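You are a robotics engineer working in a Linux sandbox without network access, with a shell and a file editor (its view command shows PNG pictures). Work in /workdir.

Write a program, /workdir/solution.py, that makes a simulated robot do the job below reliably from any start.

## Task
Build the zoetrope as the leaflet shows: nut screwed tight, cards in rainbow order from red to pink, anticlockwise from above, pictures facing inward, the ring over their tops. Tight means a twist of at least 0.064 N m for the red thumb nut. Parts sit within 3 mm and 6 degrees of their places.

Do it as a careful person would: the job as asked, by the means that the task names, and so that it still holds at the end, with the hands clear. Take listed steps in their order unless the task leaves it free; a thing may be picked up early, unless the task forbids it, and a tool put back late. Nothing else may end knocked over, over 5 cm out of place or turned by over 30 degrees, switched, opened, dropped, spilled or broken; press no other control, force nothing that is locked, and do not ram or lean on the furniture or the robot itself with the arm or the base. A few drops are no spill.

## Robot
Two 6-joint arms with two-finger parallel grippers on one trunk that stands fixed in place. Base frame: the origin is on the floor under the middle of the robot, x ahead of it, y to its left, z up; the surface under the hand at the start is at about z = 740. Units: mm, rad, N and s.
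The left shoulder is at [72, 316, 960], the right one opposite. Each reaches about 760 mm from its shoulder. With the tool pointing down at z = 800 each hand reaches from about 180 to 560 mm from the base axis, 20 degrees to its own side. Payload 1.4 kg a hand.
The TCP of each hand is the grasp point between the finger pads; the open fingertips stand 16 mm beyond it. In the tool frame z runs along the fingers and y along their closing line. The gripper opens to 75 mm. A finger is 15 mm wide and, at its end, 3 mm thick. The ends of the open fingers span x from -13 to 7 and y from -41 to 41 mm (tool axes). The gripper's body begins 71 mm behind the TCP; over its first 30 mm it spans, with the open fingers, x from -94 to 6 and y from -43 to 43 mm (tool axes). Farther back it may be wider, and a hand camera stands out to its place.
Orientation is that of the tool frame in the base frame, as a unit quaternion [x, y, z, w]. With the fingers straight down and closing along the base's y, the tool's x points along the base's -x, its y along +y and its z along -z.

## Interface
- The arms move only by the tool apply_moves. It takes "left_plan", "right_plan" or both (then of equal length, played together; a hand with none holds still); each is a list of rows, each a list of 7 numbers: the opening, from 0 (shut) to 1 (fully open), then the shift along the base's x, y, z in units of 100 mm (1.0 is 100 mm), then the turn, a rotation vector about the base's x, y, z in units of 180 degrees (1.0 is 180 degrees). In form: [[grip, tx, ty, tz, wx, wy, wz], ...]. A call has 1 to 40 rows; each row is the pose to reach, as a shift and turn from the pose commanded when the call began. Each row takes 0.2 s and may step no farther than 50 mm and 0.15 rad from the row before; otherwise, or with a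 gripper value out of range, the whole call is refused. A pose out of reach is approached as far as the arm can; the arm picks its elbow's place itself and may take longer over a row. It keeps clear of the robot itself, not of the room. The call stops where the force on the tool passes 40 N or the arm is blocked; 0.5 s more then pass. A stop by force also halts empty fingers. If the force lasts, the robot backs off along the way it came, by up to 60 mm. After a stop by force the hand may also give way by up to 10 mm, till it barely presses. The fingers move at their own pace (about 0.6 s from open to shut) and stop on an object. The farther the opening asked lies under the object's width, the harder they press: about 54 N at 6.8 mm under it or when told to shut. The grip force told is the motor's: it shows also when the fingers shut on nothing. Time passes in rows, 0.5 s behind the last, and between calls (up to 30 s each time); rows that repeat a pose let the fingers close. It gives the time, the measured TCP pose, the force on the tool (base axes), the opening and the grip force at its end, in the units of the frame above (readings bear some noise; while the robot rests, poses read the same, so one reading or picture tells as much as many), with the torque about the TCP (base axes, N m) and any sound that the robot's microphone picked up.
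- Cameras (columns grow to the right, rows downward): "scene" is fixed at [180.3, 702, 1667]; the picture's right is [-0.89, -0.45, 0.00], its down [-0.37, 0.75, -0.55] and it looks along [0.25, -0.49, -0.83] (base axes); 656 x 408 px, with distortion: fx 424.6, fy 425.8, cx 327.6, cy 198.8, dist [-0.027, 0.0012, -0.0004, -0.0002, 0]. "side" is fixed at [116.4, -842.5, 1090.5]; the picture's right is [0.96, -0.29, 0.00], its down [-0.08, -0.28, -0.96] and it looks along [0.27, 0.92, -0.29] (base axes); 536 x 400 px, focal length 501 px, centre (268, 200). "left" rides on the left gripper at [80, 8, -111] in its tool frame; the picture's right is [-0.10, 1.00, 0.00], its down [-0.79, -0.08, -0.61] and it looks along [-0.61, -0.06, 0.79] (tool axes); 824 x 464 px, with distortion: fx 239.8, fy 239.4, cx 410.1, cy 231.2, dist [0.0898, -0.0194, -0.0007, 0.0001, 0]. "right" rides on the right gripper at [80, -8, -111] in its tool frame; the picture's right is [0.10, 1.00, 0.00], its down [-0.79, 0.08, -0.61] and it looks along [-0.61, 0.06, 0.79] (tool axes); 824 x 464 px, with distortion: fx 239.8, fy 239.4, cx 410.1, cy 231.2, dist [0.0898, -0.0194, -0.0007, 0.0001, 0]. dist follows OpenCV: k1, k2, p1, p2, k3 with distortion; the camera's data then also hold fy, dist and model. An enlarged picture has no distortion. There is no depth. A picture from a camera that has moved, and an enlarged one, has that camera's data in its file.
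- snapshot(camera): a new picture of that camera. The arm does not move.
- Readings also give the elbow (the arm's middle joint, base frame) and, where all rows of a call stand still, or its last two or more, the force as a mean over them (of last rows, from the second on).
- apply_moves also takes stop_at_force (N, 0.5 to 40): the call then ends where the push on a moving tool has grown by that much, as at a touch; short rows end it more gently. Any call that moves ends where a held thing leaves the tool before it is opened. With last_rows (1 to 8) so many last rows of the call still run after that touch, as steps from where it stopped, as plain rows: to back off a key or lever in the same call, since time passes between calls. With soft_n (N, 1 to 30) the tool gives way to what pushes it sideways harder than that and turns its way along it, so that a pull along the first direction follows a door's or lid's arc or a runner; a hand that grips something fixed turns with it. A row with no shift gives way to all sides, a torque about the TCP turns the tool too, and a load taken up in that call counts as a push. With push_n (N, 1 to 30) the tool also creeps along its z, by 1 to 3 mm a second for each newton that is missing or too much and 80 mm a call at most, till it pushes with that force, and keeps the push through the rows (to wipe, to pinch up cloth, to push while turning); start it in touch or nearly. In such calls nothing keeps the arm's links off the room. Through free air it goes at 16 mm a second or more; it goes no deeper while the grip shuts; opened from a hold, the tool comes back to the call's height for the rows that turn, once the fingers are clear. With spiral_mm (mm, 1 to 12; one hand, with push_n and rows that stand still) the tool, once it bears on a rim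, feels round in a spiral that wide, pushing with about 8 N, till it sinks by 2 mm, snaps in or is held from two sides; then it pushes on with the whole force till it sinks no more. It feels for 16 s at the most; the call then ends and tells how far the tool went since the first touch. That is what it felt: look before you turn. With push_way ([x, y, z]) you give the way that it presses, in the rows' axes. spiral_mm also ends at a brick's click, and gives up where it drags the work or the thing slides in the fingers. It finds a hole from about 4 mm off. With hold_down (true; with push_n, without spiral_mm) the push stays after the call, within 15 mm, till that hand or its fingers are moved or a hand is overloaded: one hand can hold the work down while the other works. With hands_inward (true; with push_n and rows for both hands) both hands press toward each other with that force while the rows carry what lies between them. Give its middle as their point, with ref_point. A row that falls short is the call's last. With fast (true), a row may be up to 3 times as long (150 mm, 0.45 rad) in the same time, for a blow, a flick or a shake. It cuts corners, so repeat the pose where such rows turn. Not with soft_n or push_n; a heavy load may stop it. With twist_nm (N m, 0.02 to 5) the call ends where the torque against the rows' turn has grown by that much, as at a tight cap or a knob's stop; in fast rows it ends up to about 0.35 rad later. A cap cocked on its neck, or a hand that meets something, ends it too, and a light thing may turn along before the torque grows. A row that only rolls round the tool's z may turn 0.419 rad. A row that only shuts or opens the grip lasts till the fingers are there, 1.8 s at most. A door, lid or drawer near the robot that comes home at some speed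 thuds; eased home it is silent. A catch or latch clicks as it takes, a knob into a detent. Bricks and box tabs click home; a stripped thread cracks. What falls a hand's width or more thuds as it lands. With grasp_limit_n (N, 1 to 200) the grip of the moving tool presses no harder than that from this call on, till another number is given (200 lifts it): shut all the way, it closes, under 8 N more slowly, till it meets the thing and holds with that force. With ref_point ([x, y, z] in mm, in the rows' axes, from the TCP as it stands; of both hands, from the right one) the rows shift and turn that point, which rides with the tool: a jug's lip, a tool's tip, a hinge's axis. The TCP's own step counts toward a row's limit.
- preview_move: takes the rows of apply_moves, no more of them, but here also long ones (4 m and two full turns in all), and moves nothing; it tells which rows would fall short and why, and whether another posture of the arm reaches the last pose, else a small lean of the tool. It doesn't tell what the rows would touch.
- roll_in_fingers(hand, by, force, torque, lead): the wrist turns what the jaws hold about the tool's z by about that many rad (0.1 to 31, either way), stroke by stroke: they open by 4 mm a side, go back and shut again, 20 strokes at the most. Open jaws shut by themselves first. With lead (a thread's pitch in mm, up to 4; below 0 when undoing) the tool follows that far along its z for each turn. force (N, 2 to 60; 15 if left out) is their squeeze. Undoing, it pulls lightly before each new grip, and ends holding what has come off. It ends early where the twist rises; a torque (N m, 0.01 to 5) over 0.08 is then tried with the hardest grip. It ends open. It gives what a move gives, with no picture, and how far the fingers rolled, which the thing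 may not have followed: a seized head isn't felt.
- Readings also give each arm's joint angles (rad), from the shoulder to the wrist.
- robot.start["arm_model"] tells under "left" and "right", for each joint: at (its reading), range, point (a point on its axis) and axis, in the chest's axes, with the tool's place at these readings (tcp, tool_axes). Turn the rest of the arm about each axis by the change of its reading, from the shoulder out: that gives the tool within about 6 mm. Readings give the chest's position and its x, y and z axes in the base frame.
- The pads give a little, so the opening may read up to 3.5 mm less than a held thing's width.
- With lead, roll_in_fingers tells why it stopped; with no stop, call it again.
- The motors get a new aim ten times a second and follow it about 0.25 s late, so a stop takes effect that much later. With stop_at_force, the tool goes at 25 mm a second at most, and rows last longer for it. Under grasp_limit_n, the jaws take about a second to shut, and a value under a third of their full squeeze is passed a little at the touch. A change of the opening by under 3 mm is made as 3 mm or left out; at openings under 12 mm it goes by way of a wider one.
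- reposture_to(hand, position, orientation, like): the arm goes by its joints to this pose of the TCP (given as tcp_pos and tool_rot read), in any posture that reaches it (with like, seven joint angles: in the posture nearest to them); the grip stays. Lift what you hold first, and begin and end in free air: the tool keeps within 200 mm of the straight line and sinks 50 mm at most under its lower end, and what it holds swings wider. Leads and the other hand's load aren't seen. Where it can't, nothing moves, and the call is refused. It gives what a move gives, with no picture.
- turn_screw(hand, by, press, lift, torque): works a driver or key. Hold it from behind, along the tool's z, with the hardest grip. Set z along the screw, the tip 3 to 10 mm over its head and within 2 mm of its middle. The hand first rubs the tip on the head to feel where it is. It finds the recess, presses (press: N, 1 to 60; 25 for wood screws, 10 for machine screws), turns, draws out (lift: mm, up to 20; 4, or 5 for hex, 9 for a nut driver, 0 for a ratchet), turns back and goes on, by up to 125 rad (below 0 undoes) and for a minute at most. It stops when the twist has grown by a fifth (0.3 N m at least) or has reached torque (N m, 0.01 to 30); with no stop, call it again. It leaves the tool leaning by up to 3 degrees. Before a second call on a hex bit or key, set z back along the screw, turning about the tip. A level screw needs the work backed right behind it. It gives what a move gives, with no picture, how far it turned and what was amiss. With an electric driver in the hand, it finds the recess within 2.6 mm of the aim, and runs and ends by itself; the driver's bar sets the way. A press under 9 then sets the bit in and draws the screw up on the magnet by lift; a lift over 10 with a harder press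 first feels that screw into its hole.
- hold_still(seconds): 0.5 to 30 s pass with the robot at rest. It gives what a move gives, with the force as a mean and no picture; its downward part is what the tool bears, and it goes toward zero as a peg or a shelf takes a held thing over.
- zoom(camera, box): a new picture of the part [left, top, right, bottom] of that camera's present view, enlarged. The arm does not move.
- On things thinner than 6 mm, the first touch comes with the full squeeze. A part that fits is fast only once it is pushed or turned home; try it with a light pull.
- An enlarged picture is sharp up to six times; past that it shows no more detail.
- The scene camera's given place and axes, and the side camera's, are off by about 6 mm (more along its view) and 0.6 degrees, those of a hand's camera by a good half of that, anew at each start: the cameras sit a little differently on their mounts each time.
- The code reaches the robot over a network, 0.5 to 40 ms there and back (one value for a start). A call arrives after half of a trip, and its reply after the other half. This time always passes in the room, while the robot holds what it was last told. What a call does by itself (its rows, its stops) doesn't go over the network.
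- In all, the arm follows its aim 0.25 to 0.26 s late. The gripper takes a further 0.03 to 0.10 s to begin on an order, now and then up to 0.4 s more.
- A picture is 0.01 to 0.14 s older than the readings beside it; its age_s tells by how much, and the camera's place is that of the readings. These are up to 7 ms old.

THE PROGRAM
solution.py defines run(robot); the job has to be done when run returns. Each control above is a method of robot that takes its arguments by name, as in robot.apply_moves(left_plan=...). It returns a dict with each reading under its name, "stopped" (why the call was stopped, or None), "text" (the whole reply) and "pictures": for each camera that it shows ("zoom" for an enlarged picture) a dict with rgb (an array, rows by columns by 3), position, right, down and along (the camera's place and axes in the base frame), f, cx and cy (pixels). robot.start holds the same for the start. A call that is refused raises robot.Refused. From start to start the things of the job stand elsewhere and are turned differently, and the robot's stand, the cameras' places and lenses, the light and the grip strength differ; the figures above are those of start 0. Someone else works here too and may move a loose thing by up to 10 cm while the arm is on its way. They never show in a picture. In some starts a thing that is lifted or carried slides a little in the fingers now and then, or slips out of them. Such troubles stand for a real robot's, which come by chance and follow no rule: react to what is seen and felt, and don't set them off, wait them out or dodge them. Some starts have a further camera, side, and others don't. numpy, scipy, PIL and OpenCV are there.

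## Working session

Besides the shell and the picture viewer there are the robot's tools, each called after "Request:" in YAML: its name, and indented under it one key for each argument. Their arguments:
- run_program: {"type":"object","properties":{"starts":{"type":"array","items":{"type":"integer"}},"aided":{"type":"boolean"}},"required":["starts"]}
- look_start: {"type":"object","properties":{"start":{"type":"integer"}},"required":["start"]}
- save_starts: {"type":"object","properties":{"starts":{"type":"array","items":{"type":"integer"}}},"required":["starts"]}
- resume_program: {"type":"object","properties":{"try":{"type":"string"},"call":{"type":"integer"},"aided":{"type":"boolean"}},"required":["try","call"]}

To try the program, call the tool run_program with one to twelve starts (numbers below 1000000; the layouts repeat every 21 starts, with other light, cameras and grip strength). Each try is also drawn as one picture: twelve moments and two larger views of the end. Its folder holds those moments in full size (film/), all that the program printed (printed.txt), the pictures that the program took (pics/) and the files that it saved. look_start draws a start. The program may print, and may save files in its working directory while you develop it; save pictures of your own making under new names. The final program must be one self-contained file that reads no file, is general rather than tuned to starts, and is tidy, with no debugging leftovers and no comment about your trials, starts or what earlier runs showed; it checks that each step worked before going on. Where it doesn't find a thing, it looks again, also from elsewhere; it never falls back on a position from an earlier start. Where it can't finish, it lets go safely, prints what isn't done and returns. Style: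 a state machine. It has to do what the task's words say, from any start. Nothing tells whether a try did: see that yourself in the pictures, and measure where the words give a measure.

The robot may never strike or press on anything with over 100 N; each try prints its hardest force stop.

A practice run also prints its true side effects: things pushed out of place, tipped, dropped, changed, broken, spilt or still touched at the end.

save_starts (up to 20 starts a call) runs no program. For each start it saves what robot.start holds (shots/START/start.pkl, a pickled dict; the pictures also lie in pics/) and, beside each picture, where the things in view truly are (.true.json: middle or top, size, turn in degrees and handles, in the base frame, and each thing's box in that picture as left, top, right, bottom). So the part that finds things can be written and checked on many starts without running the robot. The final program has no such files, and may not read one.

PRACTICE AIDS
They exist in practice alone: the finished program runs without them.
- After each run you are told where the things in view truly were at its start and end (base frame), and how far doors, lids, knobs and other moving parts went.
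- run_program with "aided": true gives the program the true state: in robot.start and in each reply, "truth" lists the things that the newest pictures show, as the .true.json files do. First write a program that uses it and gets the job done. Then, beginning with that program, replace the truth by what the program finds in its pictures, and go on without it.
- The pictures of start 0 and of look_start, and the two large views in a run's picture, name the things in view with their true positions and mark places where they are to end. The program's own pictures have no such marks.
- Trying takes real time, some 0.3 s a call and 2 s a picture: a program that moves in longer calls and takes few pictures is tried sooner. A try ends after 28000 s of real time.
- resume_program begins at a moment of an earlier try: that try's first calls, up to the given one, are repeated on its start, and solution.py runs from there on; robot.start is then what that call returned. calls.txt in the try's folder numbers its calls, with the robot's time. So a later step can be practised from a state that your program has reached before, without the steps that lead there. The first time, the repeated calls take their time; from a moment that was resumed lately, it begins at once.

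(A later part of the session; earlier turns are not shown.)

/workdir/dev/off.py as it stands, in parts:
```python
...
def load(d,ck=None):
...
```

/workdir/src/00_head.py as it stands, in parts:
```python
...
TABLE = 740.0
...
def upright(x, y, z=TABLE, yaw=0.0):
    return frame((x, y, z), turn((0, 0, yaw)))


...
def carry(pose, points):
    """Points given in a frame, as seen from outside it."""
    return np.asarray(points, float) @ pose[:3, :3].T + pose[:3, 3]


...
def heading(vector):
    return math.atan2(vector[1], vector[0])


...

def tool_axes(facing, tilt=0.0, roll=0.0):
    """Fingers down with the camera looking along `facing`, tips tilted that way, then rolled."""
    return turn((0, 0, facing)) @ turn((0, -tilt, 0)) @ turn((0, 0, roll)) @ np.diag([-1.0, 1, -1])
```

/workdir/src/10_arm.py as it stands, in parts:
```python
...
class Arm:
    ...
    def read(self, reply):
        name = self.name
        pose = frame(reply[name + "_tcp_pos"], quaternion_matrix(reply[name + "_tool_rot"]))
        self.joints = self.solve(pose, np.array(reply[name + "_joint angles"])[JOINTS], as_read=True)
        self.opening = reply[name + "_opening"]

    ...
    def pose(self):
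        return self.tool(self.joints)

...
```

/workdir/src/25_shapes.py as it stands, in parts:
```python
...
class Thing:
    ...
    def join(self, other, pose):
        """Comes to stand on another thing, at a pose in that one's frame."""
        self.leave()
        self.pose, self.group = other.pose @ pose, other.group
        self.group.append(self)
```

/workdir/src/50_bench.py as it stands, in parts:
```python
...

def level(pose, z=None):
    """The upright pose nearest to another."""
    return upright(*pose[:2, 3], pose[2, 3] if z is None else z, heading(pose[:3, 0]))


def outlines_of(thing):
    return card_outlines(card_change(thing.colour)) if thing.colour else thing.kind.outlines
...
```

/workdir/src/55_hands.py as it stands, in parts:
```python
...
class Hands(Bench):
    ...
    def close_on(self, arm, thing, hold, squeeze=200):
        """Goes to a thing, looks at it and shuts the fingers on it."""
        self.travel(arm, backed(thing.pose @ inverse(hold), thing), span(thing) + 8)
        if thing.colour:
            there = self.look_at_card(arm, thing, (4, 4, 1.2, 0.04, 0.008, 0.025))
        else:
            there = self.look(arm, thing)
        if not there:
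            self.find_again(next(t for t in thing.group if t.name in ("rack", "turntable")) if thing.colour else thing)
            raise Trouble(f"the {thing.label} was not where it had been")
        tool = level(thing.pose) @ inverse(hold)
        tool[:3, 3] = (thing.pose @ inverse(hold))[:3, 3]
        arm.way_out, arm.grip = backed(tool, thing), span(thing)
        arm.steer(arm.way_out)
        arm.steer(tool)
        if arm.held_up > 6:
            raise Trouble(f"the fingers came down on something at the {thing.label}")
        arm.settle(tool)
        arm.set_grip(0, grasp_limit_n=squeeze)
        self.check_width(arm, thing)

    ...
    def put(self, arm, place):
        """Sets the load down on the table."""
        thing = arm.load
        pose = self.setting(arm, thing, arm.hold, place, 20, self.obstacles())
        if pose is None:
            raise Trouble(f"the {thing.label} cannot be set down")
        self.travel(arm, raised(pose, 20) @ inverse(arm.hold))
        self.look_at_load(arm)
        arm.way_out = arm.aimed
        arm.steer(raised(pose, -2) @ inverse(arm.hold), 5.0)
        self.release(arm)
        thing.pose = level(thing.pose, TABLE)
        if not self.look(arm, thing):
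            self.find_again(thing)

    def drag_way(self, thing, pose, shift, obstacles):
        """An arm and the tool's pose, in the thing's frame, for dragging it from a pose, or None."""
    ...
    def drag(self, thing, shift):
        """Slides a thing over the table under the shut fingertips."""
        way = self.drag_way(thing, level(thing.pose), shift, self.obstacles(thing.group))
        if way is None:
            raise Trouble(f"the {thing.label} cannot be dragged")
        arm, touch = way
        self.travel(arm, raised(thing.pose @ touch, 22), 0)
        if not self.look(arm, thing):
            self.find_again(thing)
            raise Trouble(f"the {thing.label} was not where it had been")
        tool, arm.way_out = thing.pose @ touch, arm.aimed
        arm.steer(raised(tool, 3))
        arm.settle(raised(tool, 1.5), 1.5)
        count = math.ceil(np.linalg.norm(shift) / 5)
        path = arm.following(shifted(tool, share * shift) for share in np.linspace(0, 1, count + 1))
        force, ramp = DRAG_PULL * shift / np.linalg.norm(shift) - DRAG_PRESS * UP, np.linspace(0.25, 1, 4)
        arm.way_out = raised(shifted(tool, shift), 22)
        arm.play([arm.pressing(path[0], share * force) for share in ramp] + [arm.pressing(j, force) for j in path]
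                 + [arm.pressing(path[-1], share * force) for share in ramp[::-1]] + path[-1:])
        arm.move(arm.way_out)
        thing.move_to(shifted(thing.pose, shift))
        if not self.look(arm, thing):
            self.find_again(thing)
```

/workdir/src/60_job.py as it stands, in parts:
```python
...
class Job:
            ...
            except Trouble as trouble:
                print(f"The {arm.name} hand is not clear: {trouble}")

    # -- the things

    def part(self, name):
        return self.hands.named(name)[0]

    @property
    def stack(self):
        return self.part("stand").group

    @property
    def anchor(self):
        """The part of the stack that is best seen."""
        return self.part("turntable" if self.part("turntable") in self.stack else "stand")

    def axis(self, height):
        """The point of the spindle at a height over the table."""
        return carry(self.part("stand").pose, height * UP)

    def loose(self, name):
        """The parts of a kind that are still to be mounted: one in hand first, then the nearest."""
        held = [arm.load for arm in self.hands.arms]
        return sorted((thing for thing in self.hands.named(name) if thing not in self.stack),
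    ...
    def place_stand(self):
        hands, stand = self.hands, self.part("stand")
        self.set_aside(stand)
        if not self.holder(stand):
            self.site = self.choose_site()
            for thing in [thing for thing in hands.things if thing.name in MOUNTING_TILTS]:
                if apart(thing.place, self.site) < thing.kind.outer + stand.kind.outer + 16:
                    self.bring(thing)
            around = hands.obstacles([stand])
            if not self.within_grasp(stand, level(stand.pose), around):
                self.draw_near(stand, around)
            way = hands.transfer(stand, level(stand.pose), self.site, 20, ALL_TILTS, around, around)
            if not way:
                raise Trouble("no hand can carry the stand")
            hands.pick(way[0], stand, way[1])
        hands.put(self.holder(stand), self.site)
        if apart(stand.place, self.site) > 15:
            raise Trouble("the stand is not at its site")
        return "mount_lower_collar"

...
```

```bash
cd /workdir && sed -n 301,600p src/60_job.py; cat dev/rec.py dev/main.py dev/build.py dev/off.py dev/ps.py
```

```text
        if fit.share < 0.35:
            raise Trouble("the nut is not seen on the spindle")
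        height = carry(inverse(stand.pose), fit.pose[:3, 3])[2]
        nut.join(stand, frame(height * UP))
        return height

    def start_nut(self):
        """Presses the nut on the spindle's tip and turns it until the thread takes."""
        hands, nut = self.hands, self.part("nut")
        self.set_aside(nut)
        arm = self.fetch(nut)
        yaw = arm.bearing(self.axis(0)) - heading(-inverse(arm.hold)[:3, 0])
        hands.travel(arm, upright(*self.axis(SPINDLE_TIP + 13), yaw + 60 * DEG) @ inverse(arm.hold))
        for offset in SEARCH:
            self.hover(arm, yaw + 60 * DEG, SPINDLE_TIP + 3, offset)
            arm.way_out = raised(arm.aimed, 6)
            arm.move_by((self.axis(SPINDLE_TIP - 7) - (arm.pose @ arm.hold)[:3, 3])[2] * UP, 2.5)
            lead = (arm.aimed @ arm.hold)[:3, 3]
            arm.swivel(upright(*lead, yaw), arm.hold, 60 * DEG, -STROKE, 0.11)
            hands.look_at_load(arm)
            self.look_at_stack(arm)
            seen = carry(inverse(self.part("stand").pose), (arm.pose @ arm.hold)[:3, 3])
            if seen[2] < SPINDLE_TIP - 2.8 and math.hypot(*seen[:2]) < 2:
                arm.load, self.screwing_arm = None, arm
                nut.join(self.part("stand"), frame(seen[2] * UP))
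                return "tighten_nut"
            arm.move_by(12 * UP, 4.0)
        raise Trouble("the nut does not take the thread")

    def stroke(self, arm, angle):
        """Takes a new grip on the nut and turns it clockwise. Tells whether the twist stopped it."""
        nut = self.part("nut")
        axis = upright(*nut.place, arm.bearing(nut.place))
        hold = inverse(pinch(nut.kind.floor * UP, 0, 0))
        arm.way_out = backed(arm.pose, nut)
        arm.set_grip(nut.kind.width + 10)
        now = wrap(heading(-arm.aimed[:3, 0]) - arm.bearing(nut.place))
        arm.swivel(axis, hold, now, STROKE, 0.4, fast=True)
        arm.set_grip(0, grasp_limit_n=15)
        self.hands.check_width(arm, nut)
        twist = {"twist_nm": 0.15} if angle > STROKE else {}
        stopped = arm.swivel(raised(axis, -3.5), hold, STROKE, STROKE - angle, 0.12, **twist)
        arm.way_out = backed(arm.pose, nut)
        arm.set_grip(nut.kind.width + 10)
        return stopped

    def tighten_nut(self):
        """Screws the nut down until it turns the whole stand on the table, which takes twice the twist asked for."""
        arm, turntable, proving = self.screwing_arm, self.part("turntable"), False
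        if self.troubles:
            nut = self.part("nut")
            grasp = pinch(nut.place + nut.kind.floor * UP, arm.bearing(nut.place), 0)
            self.hands.travel(arm, backed(grasp, nut), span(nut))
            self.nut_height(arm)
            arm.move(pinch(nut.place + nut.kind.floor * UP, arm.bearing(nut.place), 0))
        for _ in range(24):
            yaw = heading(turntable.pose[:3, 0])
            stopped = self.stroke(arm, 24 * DEG if proving else 2 * STROKE)
            height = self.nut_height(arm)
            followed = wrap(yaw - heading(turntable.pose[:3, 0]) - 15 * DEG, 45 * DEG) + 15 * DEG
            if proving and followed > 8 * DEG and height < NUT_SEAT + 2:
                arm.move(arm.way_out)
                return "insert_card"
            proving = not proving and height < NUT_SEAT + 2 and (stopped or abs(followed) > 3 * DEG or height < NUT_SEAT)
        raise Trouble("the nut does not come tight")

    # -- the cards

    def waiting_cards(self):
        cards = {card.colour: card for card in self.hands.named("card")}
        return [cards[colour] for colour in CARD_ORDER if cards[colour] not in self.stack]

    def mouth(self, card, spin=0.0):
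        """The pose of the slot that a card belongs in, with the turntable turned on by an angle."""
        index = self.first_slot + list(RAINBOW).index(card.colour)
        return self.part("turntable").pose @ upright(0, 0, 0, spin) @ slot_pose(index)

    @staticmethod
    def card_tool(mouth, hold, along, across, height, dip):
        """The tool pose that has the card's corner on the camera's side at a place in a slot, and lowest by `dip`."""
        corner = math.copysign(CARD_SIZE[0] / 2, hold[0, 0])
        place = (corner - math.copysign(along, corner), across, height)
        return mouth @ frame(place, turn((0, math.copysign(dip, corner), 0))) @ frame((-corner, 0, 0)) @ inverse(hold)

    def serves(self, arm, hold, mouth):
        """Whether the arm can bring a card, held in this way, into a slot."""
        poses = [self.card_tool(mouth, hold, 2.5, across, 16, 6 * DEG) for across in (-35, 0)]
        return self.hands.workable(arm, poses + [self.card_tool(mouth, hold, 0, 0, -SLOT_DEPTH, 0)], 14,
                                   self.hands.obstacles(self.stack))

    def card_holds(self, card, shift=(0, 0, 0), skip=()):
        """The ways in which a card can be held, with its rack shifted."""
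        arm = self.holder(card)
        if arm:
            return [(arm, arm.hold)]
        arm, mates = self.hands.nearest_arms(card.place)[0], [t for t in card.group if t is not card]
        around = np.vstack([self.hands.obstacles([*card.group, *skip])] + [t.surface + shift for t in mates])
        return [(arm, hold) for hold in self.hands.holds(arm, card, shifted(level(card.pose), shift), CARD_TILTS, around)]

    def served_in_a_row(self, holds, spin):
        """How many of the waiting cards can go in one after the other with the turntable turned by an angle."""
        count = 0
        for card, ways in zip(self.waiting_cards(), holds):
            if not any(self.serves(arm, hold, self.mouth(card, spin)) for arm, hold in ways):
                break
            count += 1
        return count

    def insert_card(self):
        hands, card = self.hands, self.waiting_cards()[0]
        holds = [self.card_holds(waiting) for waiting in self.waiting_cards()[:4]]
        if not holds[0]:
            return "draw_rack"
        if len(self.waiting_cards()) == len(RAINBOW):
            self.first_slot = 0
            self.first_slot = max(range(8), key=lambda index: self.served_in_a_row(holds, index * math.pi / 4))
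        way = next((way for way in holds[0] if self.serves(*way, self.mouth(card))), None)
        if way is None and not self.holder(card):
            return "spin_turntable"
        arm, hold = way or holds[0][0]
        if not arm.load:
            hands.pick(arm, card, hold)
        hands.travel(arm, self.card_tool(self.mouth(card), arm.hold, 2.5, -35, 16, 6 * DEG))
        self.look_at_stack(arm)
        hands.look_at_load(arm)
        arm.way_out = self.card_tool(self.mouth(card), arm.hold, 2.5, 0, 14, 6 * DEG)
        arm.steer(arm.way_out)
        for offset in (0, 0, 0.7, -0.7, 1.4, -1.4):
            if self.enter_slot(arm, card, offset):
                break
            arm.move(arm.way_out, 5.0)
        else:
            raise Trouble(f"the {card.label} does not go into its slot")
        arm.move(self.card_tool(self.mouth(card), arm.hold, 0, 0, -SLOT_DEPTH - 5, 0), 3.0)
        arm.move_by(4 * UP)
        hands.release(arm)
        turntable = self.part("turntable")
        card.join(turntable, inverse(turntable.pose) @ self.mouth(card) @ frame(-SLOT_DEPTH * UP))
        self.check_card(arm, card)
        return "insert_card" if self.waiting_cards() else "return_racks"

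    def enter_slot(self, arm, card, offset):
        """Dips a corner of the held card into its slot, then stands the card up. Tells whether it is in."""
        def corner():
            near = math.copysign(CARD_SIZE[0] / 2, arm.hold[0, 0])
            return carry(inverse(self.mouth(card)) @ arm.pose @ arm.hold, (near, 0, 0))

        for _ in range(4):
            arm.steer(self.card_tool(self.mouth(card), arm.hold, 2.5, offset, 3.5, 6 * DEG))
            self.hands.look_at_load(arm)
            self.look_at_stack(arm)
            if abs(corner()[1] - offset) < 0.4 and abs(CARD_SIZE[0] / 2 - abs(corner()[0]) - 2.5) < 1.5:
                break
        arm.move_by(-(corner()[2] + 5.5) * UP, 2.0)
        arm.move(self.card_tool(self.mouth(card), arm.hold, -1.5, 0, -5.5, 6 * DEG), 1.5)
        arm.move(self.card_tool(self.mouth(card), arm.hold, -1, 0, -9, 0), 2.0)
        self.look_at_stack(arm)
        return corner()[2] < -4.5 and abs(corner()[1]) < 2

    def check_card(self, arm, card):
        """Sees that a card stands at the bottom of its slot."""
        self.look_at_stack(arm)
        place = card.pose
        there = self.hands.look_at_card(arm, card, (0.5, 0.5, 4, 0.03, 0.005, 0.01))
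        height, card.pose = card.place[2] - place[2, 3], place
        if not there or height > 3:
            raise Trouble(f"the {card.label} does not stand in its slot")

    def spin_turntable(self):
        """Turns the turntable by a standing card so that the next slots come within reach."""
        hands, turntable = self.hands, self.part("turntable")
        holds = [self.card_holds(card) for card in self.waiting_cards()[:4]]
        spins = [(self.served_in_a_row(holds, spin), spin) for spin in np.arange(-180, 181, 15) * DEG]
        counts = [count for count, _ in spins]
        ranks = [(min(counts[max(0, i - 1):i + 2]) + count, -abs(spin), spin) for i, (count, spin) in enumerate(spins) if count]
        beside = hands.obstacles(self.stack)
        for share, (_, _, spin) in itertools.product((1, 0.5), sorted(ranks, reverse=True)):
            for card in [thing for thing in self.stack if thing.colour]:
                for arm, hold in self.card_holds(card):
                    axis_hold = hold @ inverse(card.pose) @ turntable.pose
                    arc = [turntable.pose @ upright(0, 0, 0, angle) @ inverse(axis_hold)
                           for angle in np.linspace(0, share * spin, 8)]
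                    if hands.workable(arm, arc + [backed(arc[-1], card)], 14, beside):
                        return self.spin_by(arm, card, hold, share * spin)
        raise Trouble("no card can turn the turntable")

    def spin_by(self, arm, card, hold, spin):
        turntable, seat = self.part("turntable"), inverse(self.part("turntable").pose) @ card.pose
        self.hands.travel(arm, backed(card.pose @ inverse(hold), card), span(card))
        self.look_at_stack(arm)
        self.hands.close_on(arm, card, hold, 20)
        card.pose = turntable.pose @ seat
        axis = level(turntable.pose)
        arm.way_out = None
        arm.swivel(axis, inverse(arm.aimed) @ axis, 0, spin, 0.07)
        turntable.move_to(turntable.pose @ upright(0, 0, 0, spin))
        arm.way_out = backed(arm.pose, card)
        arm.set_grip(span(card) - 4)
        arm.move(arm.way_out)
        self.check_card(arm, card)
        return "insert_card"

    def draw_rack(self):
        """Drags the next card's rack nearer until all its cards can be taken, after the other rack if that is in the way."""
        hands, card = self.hands, self.waiting_cards()[0]
        rack = next(thing for thing in card.group if thing.name == "rack")
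        other = next(thing for thing in hands.named("rack") if thing is not rack)
        homeward = hands.nearest_arms(rack.place)[0].bearing(rack.place) + math.pi
        shifts = [turn((0, 0, homeward + aside * DEG)) @ (length, 0, 0)
                  for length, aside in itertools.product(range(20, 240, 15), (0, 25, -25, 60, -60))]
        for shift in shifts:
            spare = shift * (1 - 12 / np.linalg.norm(shift))
            if not all(self.card_holds(mate, spare, other.group) for mate in rack.group if mate.colour):
                continue
            if hands.drag_way(rack, level(rack.pose), shift, hands.obstacles(rack.group)):
                hands.drag(rack, shift)
                return "insert_card"
            for length in range(25, 130, 20):
                aside = shift * length / np.linalg.norm(shift)
                around = np.vstack([hands.obstacles(rack.group + other.group)]
                                   + [thing.surface + aside * (1 - 12 / length) for thing in other.group])
                if (other.place[0] + aside[0] > 340 and hands.drag_way(rack, level(rack.pose), shift, around)
                        and hands.drag_way(other, level(other.pose), aside, hands.obstacles(other.group))):
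                    hands.drag(other, aside)
                    return "insert_card"
        raise Trouble(f"the {card.label} is out of reach")

    def return_racks(self):
        for rack, home in sorted(self.homes, key=lambda pair: -pair[1][0]):
            for _ in range(3):
                if apart(rack.place, home) > 25:
                    self.hands.drag(rack, (home - rack.place) * (1, 1, 0) * (1 - 8 / apart(rack.place, home)))
            if apart(rack.place, home) > 40:
                raise Trouble("a rack is not back in its place")
        return "fit_ring"

    # -- the ring

    def fit_ring(self):
        hands, ring = self.hands, self.part("ring")
        arm = self.fetch(ring)
        pose = hands.setting(arm, ring, arm.hold, self.axis(CARD_TOP - 10), 28, hands.obstacles(self.stack))
        if pose is None:
            self.set_aside()
            raise Trouble("the ring does not reach the cards as it is held")
        hands.travel(arm, raised(pose, 28) @ inverse(arm.hold))
        for offset in SEARCH:
            self.hover(arm, heading(pose[:3, 0]), CARD_TOP + 5, offset)
            arm.way_out = raised(arm.aimed, 5)
            arm.move_by(-18 * UP, 3.0)
            self.look_at_stack(arm)
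            hands.look_at_load(arm)
            if (arm.pose @ arm.hold)[2, 3] < self.axis(CARD_TOP - 3)[2]:
                break
            arm.move(arm.way_out, 6.0)
        else:
            raise Trouble("the ring does not go over the cards")
        hands.release(arm)
        return "clear_hands"

    def clear_hands(self):
        for arm in self.hands.arms:
            self.hands.park(arm)
        return "done"


def run(robot):
    Job(robot).run()


# ---- development recorder
import pickle as _pk, base64 as _b64, zlib as _zl, io as _io
np.set_printoptions(precision=2, suppress=True, linewidth=170)
class Recorder:
    def __init__(s,robot,n=0):
        s._r=robot; s.start=robot.start; s.Refused=robot.Refused; s.log=[]; s.n=n; s.truth=[]; s.t=0; s.note(robot.start)
    def note(s,r):
        if r.get('truth'): s.truth=r['truth']
    def __getattr__(s,name):
        if name.startswith('__'): raise AttributeError(name)
        f=getattr(s._r,name)
        def call(**kw):
            r=f(**kw); s.n+=1; s.note(r)
            if r.get('stopped'):
                print('   [call %d] STOPPED'%s.n,r['stopped'])
                pass
            extra=[l for l in r.get('text','').split('\n') if name not in('zoom','snapshot') and not l.startswith(('left_','right_','t:','chest','stopped in row','stops so far','left joints allow','right joints allow'))]
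            if extra: print('   [call %d %s]'%(s.n,name),' / '.join(extra)[:400])
            s.log.append((name,kw,{k:(v if k!='pictures' else {c:{a:b for a,b in p.items() if a!='rgb'} for c,p in v.items()}) for k,v in r.items()}))
            if 't' in r: s.t=r['t']
            return r
        return call
    def dump(s):
        _pk.dump(({k:v for k,v in s.start.items()},s.log),open('calls.pkl','wb'))
def _classes():
    return {k:v for k,v in globals().items() if isinstance(v,type)}
def freeze(obj):
    """plain-data copy of the program's objects"""
    memo={}; C={v:k for k,v in _classes().items()}
    def go(o):
        if isinstance(o,Recorder): return ('#robot',)
        if isinstance(o,Kind): return ('#kind',[k for k,v in KINDS.items() if v is o][0])
        if type(o) in C:
            if id(o) in memo: return ('#ref',id(o))
            memo[id(o)]=1
            return ('#obj',id(o),C[type(o)],{k:go(v) for k,v in o.__dict__.items() if k not in('image','reply','blind','screens') and not callable(v)})
        if isinstance(o,(list,tuple,set)): return ('#seq',type(o).__name__,[go(v) for v in o])
        if isinstance(o,dict): return ('#dict',[(go(k),go(v)) for k,v in o.items()])
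        return ('#val',o)
    return _pk.dumps(go(obj))
def thaw(blob,robot):
    memo={}; C=_classes()
    def go(t):
        if t[0]=='#robot': return robot
        if t[0]=='#kind': return KINDS[t[1]]
        if t[0]=='#ref': return memo[t[1]]
        if t[0]=='#obj':
            o=memo[t[1]]=C[t[2]].__new__(C[t[2]])
            for k,v in t[3].items(): setattr(o,k,go(v))
            return o
        if t[0]=='#seq': return {'list':list,'tuple':tuple,'set':set}[t[1]](go(v) for v in t[2])
        if t[0]=='#dict': return {go(k):go(v) for k,v in t[1]}
        return t[1]
    return go(_pk.loads(blob))
def checkpoint(robot,obj,label):
    open('ck_%04d.pkl'%robot.n,'wb').write(freeze(obj)); print('== checkpoint %d t=%.0f %s'%(robot.n,robot.t,label))
CHECKPOINT=None
STRICT=False

# ---- development driver
import time as _time, sys as _sys
STOP_AT=None
def _instrument(robot):
    fi=Fit.__init__
    def fit(s,picture,guess,outlines,spread,reach,*a,**k):
        fi(s,picture,guess,outlines,spread,reach,*a,**k)
        who=_sys._getframe(1).f_code.co_name
        if who=='fit': who=_sys._getframe(2).f_code.co_name
        print('   [%d] fit %s %s step'%(robot.n,who,getattr(outlines,'__qualname__','').split('_')[0]),s.step[:3],s.step[3:]/DEG,'share %.2f'%s.share,'at',s.pose[:3,3])
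    Fit.__init__=fit
    def trace(cls,name):
        f=getattr(cls,name)
        def g(s,*a,**k):
            d=lambda x: x.label if isinstance(x,Thing) else x.name if isinstance(x,Arm) else ('tilt%.0f'%(math.acos(min(1,-x[2,2]))/DEG) if x[2,2]<0 else 'pose') if isinstance(x,np.ndarray) and x.shape==(4,4) else str(np.round(x,2)) if not isinstance(x,np.ndarray) or x.size<4 else ''
            print(' [%d t=%.0f] %s('%(robot.n,robot.t,name)+', '.join(d(x) for x in a)+')')
            r=f(s,*a,**k)
            if isinstance(r,(bool,np.bool_,float)):
                arm=[x for x in a if isinstance(x,Arm)]
                print('  [%d] %s ->'%(robot.n,name),np.round(r,2),'lag',difference(arm[0].aimed,arm[0].pose)[:3] if arm else '')
            return r
        setattr(cls,name,g)
    for n in('pick','put','drag','find_again'): trace(Hands,n)
    for n in('hover','let_down','is_seated','nut_height','stroke','enter_slot','spin_by','bring'): trace(Job,n)
def run(robot):
    robot=Recorder(robot,CHECKPOINT[0] if CHECKPOINT else 0)
    _instrument(robot)
    job=thaw(CHECKPOINT[1],robot) if CHECKPOINT else Job(robot)
    step=Job.step
    def wrapped(s):
        t=_time.process_time()
        try: step(s)
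        except Trouble:
            print('!! TROUBLE at call',robot.n); raise
        checkpoint(robot,s,'next: %s (cpu %.0f)'%(s.state,_time.process_time()-t))
        if s.state=='place_stand':
            for x in s.hands.things: print('   ',x.label,x.place)
        if s.state==STOP_AT: s.state='done'
    Job.step=wrapped
    try: job.run()
    finally: robot.dump()
"""build.py script.py [checkpoint file] -> solution.py"""
import sys,glob,base64,zlib,os,re
os.chdir('/workdir')
s='\n\n'.join(open(f).read() for f in sorted(glob.glob('src/*.py')))+open('dev/rec.py').read()
if len(sys.argv)>2 and sys.argv[2]!='-':
    n=int(re.findall(r'ck_(\d+)',sys.argv[2])[0])
    s+='CHECKPOINT=(%d,_zl.decompress(_b64.b64decode(%r)))\n'%(n,base64.b64encode(zlib.compress(open(sys.argv[2],'rb').read())))
s+=(open('dev/common.py').read() if '/e' in sys.argv[1] else '')+open(sys.argv[1]).read()
if len(sys.argv)>3: s+='STOP_AT=%r\n'%sys.argv[3]
compile(s,'solution.py','exec'); open('solution.py','w').write(s); print(len(s.split('\n')),'lines')
"""offline harness: loads src and a recorded run"""
import sys,glob,pickle,os,json,time,numpy as np,cv2
sys.path.insert(0,'/workdir/dev')
from kin import layout
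for _f in sorted(glob.glob('/workdir/src/*.py')):
    exec(compile(open(_f).read(),_f,'exec'),globals())
np.set_printoptions(precision=2,suppress=True,linewidth=170)
class Fake:
    def __init__(s,st): s.start=st
exec(open('/workdir/dev/rec.py').read())
def load(d,ck=None):
    st,log=pickle.load(open(d+'/calls.pkl','rb'))
    r=Fake(st)
    if ck:
        global STATE
        STATE=thaw(open(ck,'rb').read(),r); B=getattr(STATE,'hands',STATE); arms={a.name:a for a in B.arms}; n0=int(ck.split('_')[-1][:-4])
    else: arms={n:Arm(r,n) for n in('left','right')}; n0=0
    pics={}; files=[f for f in sorted(glob.glob(d+'/pics/*.png'),key=lambda f:int(os.path.basename(f).split('_')[0])) if not os.path.basename(f).startswith('000_')]
    files=files[len(files)-sum(l[0] in('zoom','snapshot') for l in log):]
    for i,(name,kw,rep) in enumerate(log):
        if 'left_tcp_pos' in rep:
            for a in arms.values():
                if name not in('zoom','snapshot') : a.read(rep)
        if name in('zoom','snapshot'): f=files.pop(0)
        if name in('zoom','snapshot') and kw['camera'] in arms:
            key='zoom' if name=='zoom' else kw['camera']
            data=dict(rep['pictures'][key]); data['rgb']=cv2.imread(f)[...,::-1]
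            p=arms[kw['camera']].placed(data); p.n=i+1+n0; p.zoom=name=='zoom'; pics[p.n]=p
    return arms,pics,log
def truth(s):
    out={}
    for t in layout(s%21): out.setdefault(t['name'],[]).append(t)
    return out
def overlay(p,items,scale=2,crop=None,gain=1.3,margin=0.015,reach=3,camera=None):
    """items: list of (pose, outlines)"""
    im=np.clip(p.image*gain,0,255).astype(np.uint8); im=cv2.resize(im,None,fx=scale,fy=scale,interpolation=cv2.INTER_CUBIC)
    allp=[]
    for pose,ol in items:
        ic=inverse(p.pose if camera is None else camera)@pose
        for o in ol(inverse(ic)[:3,3]):
            seen=carry(ic,o.points); px=p.pixels(seen)[p.shows(seen,margin)]; allp.append(px)
            for u in px: cv2.circle(im,tuple(((u+.5)*scale*16-8).round().astype(int)),20,(0,255,0),-1,cv2.LINE_AA,4)
        if reach:
            sg=Sighting.of_edges(p,ic,ol,reach,margin)
            for u in sg.targets: cv2.circle(im,tuple(((u+.5)*scale*16-8).round().astype(int)),14,(255,0,255),-1,cv2.LINE_AA,4)
    if crop:
        px=np.vstack(allp)
        if len(px):
            lo=np.maximum(0,(px.min(0)-crop)*scale).astype(int); hi=((px.max(0)+crop)*scale).astype(int); im=im[lo[1]:hi[1],lo[0]:hi[0]]
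    return im
def tile(ims,cols,path='/workdir/tmp/m.png',size=None):
    if size: ims=[cv2.resize(i,None,fx=min(size[0]/i.shape[1],size[1]/i.shape[0]),fy=min(size[0]/i.shape[1],size[1]/i.shape[0]),interpolation=cv2.INTER_AREA) for i in ims]
    h=max(i.shape[0] for i in ims); w=max(i.shape[1] for i in ims)
    ims=[np.pad(i,((0,h-i.shape[0]),(0,w-i.shape[1]),(0,0))) for i in ims]
    while len(ims)%cols: ims.append(ims[0]*0)
    cv2.imwrite(path,np.vstack([np.hstack(ims[i:i+cols]) for i in range(0,len(ims),cols)])[...,::-1])
import sys,glob,cv2,os
sys.path.insert(0,'/workdir/dev')
from sheet import sheet
d=sys.argv[1]; pat=sys.argv[2]; cols=int(sys.argv[3]); w=int(sys.argv[4])
if ',' in pat or pat.isdigit():
    fs=[f for n in pat.split(',') for f in sorted(glob.glob(d+'/pics/%03d_*.png'%int(n)))]
elif '-' in pat and pat.replace('-','').isdigit():
    a,b=map(int,pat.split('-')); fs=[f for f in sorted(glob.glob(d+'/pics/*.png')) if a<=int(os.path.basename(f).split('_')[0])<=b]
else: fs=sorted(glob.glob(d+'/pics/'+pat+'.png'))
sheet([cv2.imread(f)[...,::-1] for f in fs],cols,'/workdir/tmp/m.png',w=w,labels=[os.path.basename(f)[:-4] for f in fs],gain=float(sys.argv[5]) if len(sys.argv)>5 else 1.2)
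print(len(fs))
```

```bash
cd /workdir && python3 dev/build.py dev/main.py
```

```text
2173 lines
```

Request:
run_program:
  starts: [0]

```text
start 0: the program ran to its end; ended at 133 s after 55 calls; force stops 0; side effects: none; picture: runs/028_start0/film.png
truly, at the start (base frame, mm): spindle stand middle [438.0, 203.0, 797.0], turned 95.0 degrees; brass collar middle [349.0, 91.0, 746.0], turned 175.0 degrees; brass collar middle [573.0, 270.0, 746.0], turned 45.0 degrees; slotted turntable middle [531.0, -40.0, 760.0], turned -79.0 degrees; red picture card middle [380.0, 351.0, 788.0], turned 106.0 degrees; orange picture card middle [533.0, 417.0, 788.0], turned 98.0 degrees; yellow picture card middle [344.0, 478.0, 788.0], turned 106.0 degrees; green picture card middle [516.0, 547.0, 788.0], turned 98.0 degrees; teal picture card middle [542.0, 351.0, 788.0], turned 98.0 degrees; blue picture card middle [326.0, 541.0, 788.0], turned 106.0 degrees; purple picture card middle [524.0, 482.0, 788.0], turned 98.0 degrees; pink picture card middle [362.0, 414.0, 788.0], turned 106.0 degrees; black rim ring middle [381.0, -277.0, 748.0], turned 42.0 degrees; red thumb nut middle [542.0, 161.0, 747.0], turned 49.0 degrees; card rack middle [355.0, 446.0, 749.0], turned -74.0 degrees; card rack middle [530.0, 450.0, 749.0], turned -82.0 degrees
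truly, at the end (base frame, mm): 
   [4] fit calibrate_fingers finger step [2.41 1.61 2.71] [ 0. -0. -0.] share 0.97 at [2.41 1.61 2.71]
   [24] fit calibrate_fingers finger step [-2.09  2.06  5.2 ] [-0. -0.  0.] share 0.88 at [-2.09  2.06  5.2 ]
== checkpoint 41 t=73 next: place_stand (cpu 10)
    stand [432.63 198.67 740.  ]
    turntable [520.75 -43.15 740.  ]
    ring [ 370.12 -279.34  740.  ]
    nut [534.73 156.06 740.  ]
    collar [342.42  89.53 740.  ]
    collar [567.53 264.72 740.  ]
    rack [352.56 442.47 740.  ]
    rack [527.02 443.52 740.  ]
    red card [378.5  346.93 745.  ]
    pink card [361.21 410.63 745.  ]
    yellow card [343.92 474.32 745.  ]
    blue card [326.63 538.02 745.  ]
    teal card [538.63 345.21 745.  ]
    orange card [530.89 410.75 745.  ]
    purple card [523.16 476.3  745.  ]
    green card [515.42 541.84 745.  ]
 [41 t=73] bring(collar)
 [41 t=73] pick(left, collar, tilt0)
   [43] fit look collar step [ 1.68 -1.42  0.4 ] [0.02 0.06 0.  ] share 1.00 at [344.1   88.11 740.4 ]
   [50] fit look_at_load collar step [ 1.11 -0.88 -0.9 ] [ 0.19  0.02 -0.  ] share 1.00 at [344.38  86.78 763.55]
 [50 t=86] put(left, [340. -15. 740.])
   [call 51] STOPPED stopped in row 7 (left hand): the held thing left the tool; the commanded pose is now the measured one
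!! TROUBLE at call 51
place_stand: the left arm was stopped: stopped in row 7 (left hand): the held thing left the tool; the commanded pose is now the measured one
 [51 t=88] find_again(collar)
   [54] fit find_in collar step [ 1.63  2.98 -1.74] [-0.01  0.   -0.  ] share 1.00 at [375.14  11.63 738.26]
 [54 t=98] bring(collar)
!! TROUBLE at call 54
place_stand: the collar is out of reach
 [54 t=98] bring(collar)
!! TROUBLE at call 54
place_stand: the collar is out of reach
 [54 t=98] bring(collar)
!! TROUBLE at call 54
place_stand: the collar is out of reach
 [54 t=98] bring(collar)
!! TROUBLE at call 54
place_stand: the collar is out of reach
 [54 t=98] bring(collar)
!! TROUBLE at call 54
place_stand: the collar is out of reach
Not done: the step 'place_stand' and those after it.
```

View /workdir/runs/028_start0/film.png

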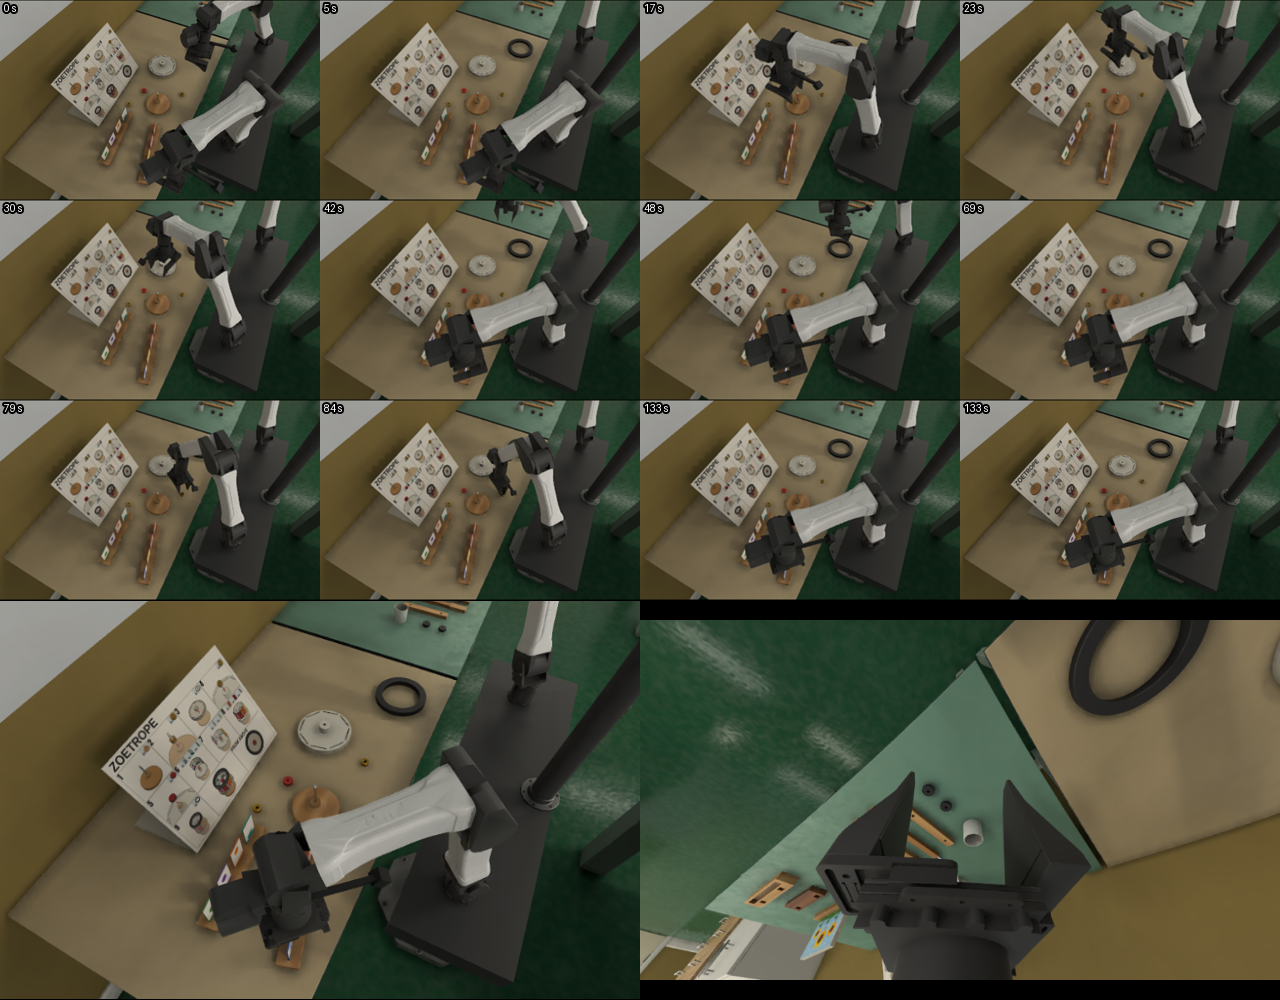

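```bash
cd /workdir && cat runs/028_start0/calls.txt | sed -n 40,60p | cut -c1-250; python3 - <<'E'
import pickle,numpy as np
st,log=pickle.load(open('runs/028_start0/calls.pkl','rb'))
for i in range(42,53):
    n,kw,r=log[i]
    if n=='apply_moves':
        print(i+1,len(kw.get('left_plan',kw.get('right_plan'))),{k:v for k,v in kw.items() if 'plan' not in k},r['t'],r['left_tcp_pos'],r['left_opening'],r['left_grasp_force'],r['stopped'])
print(log[50][2]['text'])
print(np.round(log[50][1]['left_plan'],3))
E
```

```text
40 73.1 s apply_moves
41 73.1 s snapshot
42 78.7 s apply_moves
43 78.7 s zoom
44 80.0 s apply_moves
45 81.6 s apply_moves
46 82.4 s apply_moves
47 83.1 s apply_moves
48 84.1 s apply_moves
49 85.8 s apply_moves
50 85.9 s zoom
51 88.2 s apply_moves
52 94.0 s apply_moves
53 98.0 s apply_moves
54 98.1 s snapshot
55 132.6 s apply_moves
44 1 {} 80.0 [344.6, 91.5, 788.4] 40.1 0.1 None
45 5 {} 81.6 [344.8, 91.7, 759.2] 40.1 0.2 None
46 1 {} 82.4 [346.0, 90.6, 760.6] 40.1 0.0 None
47 1 {} 83.1 [344.7, 90.7, 761.0] 40.1 0.2 None
48 1 {'grasp_limit_n': 200} 84.1 [344.6, 90.7, 761.1] 20.1 54.2 None
49 6 {} 85.8 [344.5, 90.4, 785.4] 20.1 54.0 None
51 9 {} 88.2 [342.2, -3.0, 808.7] 0.0 42.0 stopped in row 7 (left hand): the held thing left the tool; the commanded pose is now the measured one
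52 26 {} 94.0 [271.3, 515.4, 990.5] 0.0 41.9 None
53 17 {} 98.0 [271.4, 515.6, 990.6] 0.0 41.4 None
t: 88.2
left_tcp_pos: [342.2, -3.0, 808.7]
left_tool_rot: [0.382, 0.924, -0.005, 0.008]
left_wrist_force: [-2.2, 2.1, 0.8]
left_ft_torque: [-0.02, 0.0, 0.0]
left_opening: 0.0
left_grasp_force: 42.0
left_joint angles: [0.817, 0.84, 0.0, 1.321, 0.96, 1.569, 0.033]
left_elbow: [207.9, 142.1, 1136.0]
right_tcp_pos: [285.5, -519.6, 982.9]
right_tool_rot: [0.403, 0.915, 0.011, 0.017]
right_wrist_force: [-0.2, 0.1, -0.1]
right_ft_torque: [0.0, -0.04, 0.06]
right_opening: 75.1
right_grasp_force: 0.1
right_joint angles: [-0.794, 0.311, 0.0, 1.449, 1.358, 1.539, 0.037]
right_elbow: [131.0, -372.1, 1211.0]
left joints allow a turn about the tool's z of: [2.094, -2.094]
chest position: [-0.0, -0.1, 959.9]
chest axes: [[1.0, 0.0, 0.0], [0.0, 1.0, 0.0], [0.0, 0.0, 1.0]]
stopped in row 7 (left hand): the held thing left the tool; the commanded pose is now the measured one
[[ 0.000e+00  2.000e-03 -1.000e-03  9.700e-02 -0.000e+00 -0.000e+00
  -0.000e+00]
 [ 0.000e+00  2.000e-03  0.000e+00  1.950e-01 -0.000e+00 -0.000e+00
  -0.000e+00]
 [ 0.000e+00  2.400e-02 -1.580e-01  2.010e-01 -0.000e+00 -0.000e+00
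  -1.000e-02]
 [ 0.000e+00  3.800e-02 -3.810e-01  2.070e-01 -1.000e-03 -0.000e+00
  -2.400e-02]
 [ 0.000e+00  2.900e-02 -6.430e-01  2.100e-01 -2.000e-03 -0.000e+00
  -4.100e-02]
 [ 0.000e+00 -1.000e-03 -8.630e-01  2.080e-01 -3.000e-03 -0.000e+00
  -5.500e-02]
 [ 0.000e+00 -3.400e-02 -1.017e+00  2.060e-01 -3.000e-03 -0.000e+00
  -6.500e-02]
 [ 0.000e+00 -3.300e-02 -1.019e+00  8.100e-02 -3.000e-03 -0.000e+00
  -6.500e-02]
 [ 0.000e+00 -3.500e-02 -1.018e+00 -4.400e-02 -3.000e-03 -0.000e+00
  -6.500e-02]]
```

```bash
cd /workdir && python3 - <<'E'
import re
p='src/25_shapes.py'; s=open(p).read()
s=s.replace('''    @property
    def surface(self):
        return carry(self.pose, self.kind.surface)
''','''    @property
    def resting(self):
        """Its pose, set upright on the table."""
        return level(self.pose, TABLE)

    @property
    def surface(self):
        return carry(self.pose, self.kind.surface)
''')
open(p,'w').write(s)
p='src/50_bench.py'; s=open(p).read()
lv='''def level(pose, z=None):
    """The upright pose nearest to another."""
    return upright(*pose[:2, 3], pose[2, 3] if z is None else z, heading(pose[:3, 0]))


'''
s=s.replace(lv,'')
open(p,'w').write(s)
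p='src/00_head.py'; s=open(p).read()
s=s.replace('def tool_axes(',lv+'def tool_axes(')
open(p,'w').write(s)
p='src/60_job.py'; s=open(p).read()
s=s.replace('level(thing.pose)','thing.resting').replace('level(stand.pose)','stand.resting').replace('level(rack.pose)','rack.resting').replace('level(other.pose)','other.resting')
open(p,'w').write(s)
p='src/55_hands.py'; s=open(p).read()
s=s.replace('self.drag_way(thing, level(thing.pose), shift','self.drag_way(thing, thing.resting, shift').replace('thing.pose = level(thing.pose, TABLE)','thing.pose = thing.resting')
open(p,'w').write(s)
p='dev/rec.py'; s=open(p).read()
s=s.replace("class Recorder:","""import builtins as _bi
_TR=[]
def print(*a,loud=False,**k):
    line=' '.join(str(x) for x in a)
    if not _TR: _TR.append(open('trace.txt','w'))
    _TR[0].write(line+'\\n'); _TR[0].flush()
    if loud or not line.startswith((' ','==','!!')): _bi.print(line[:170])
class Recorder:""",1)
open(p,'w').write(s)
p='dev/off.py'; s=open(p).read()
s=s.replace("exec(open('/workdir/dev/rec.py').read())","exec(open('/workdir/dev/rec.py').read()); del print")
open(p,'w').write(s)
E
python3 dev/build.py dev/main.py
```

```text
2185 lines
```

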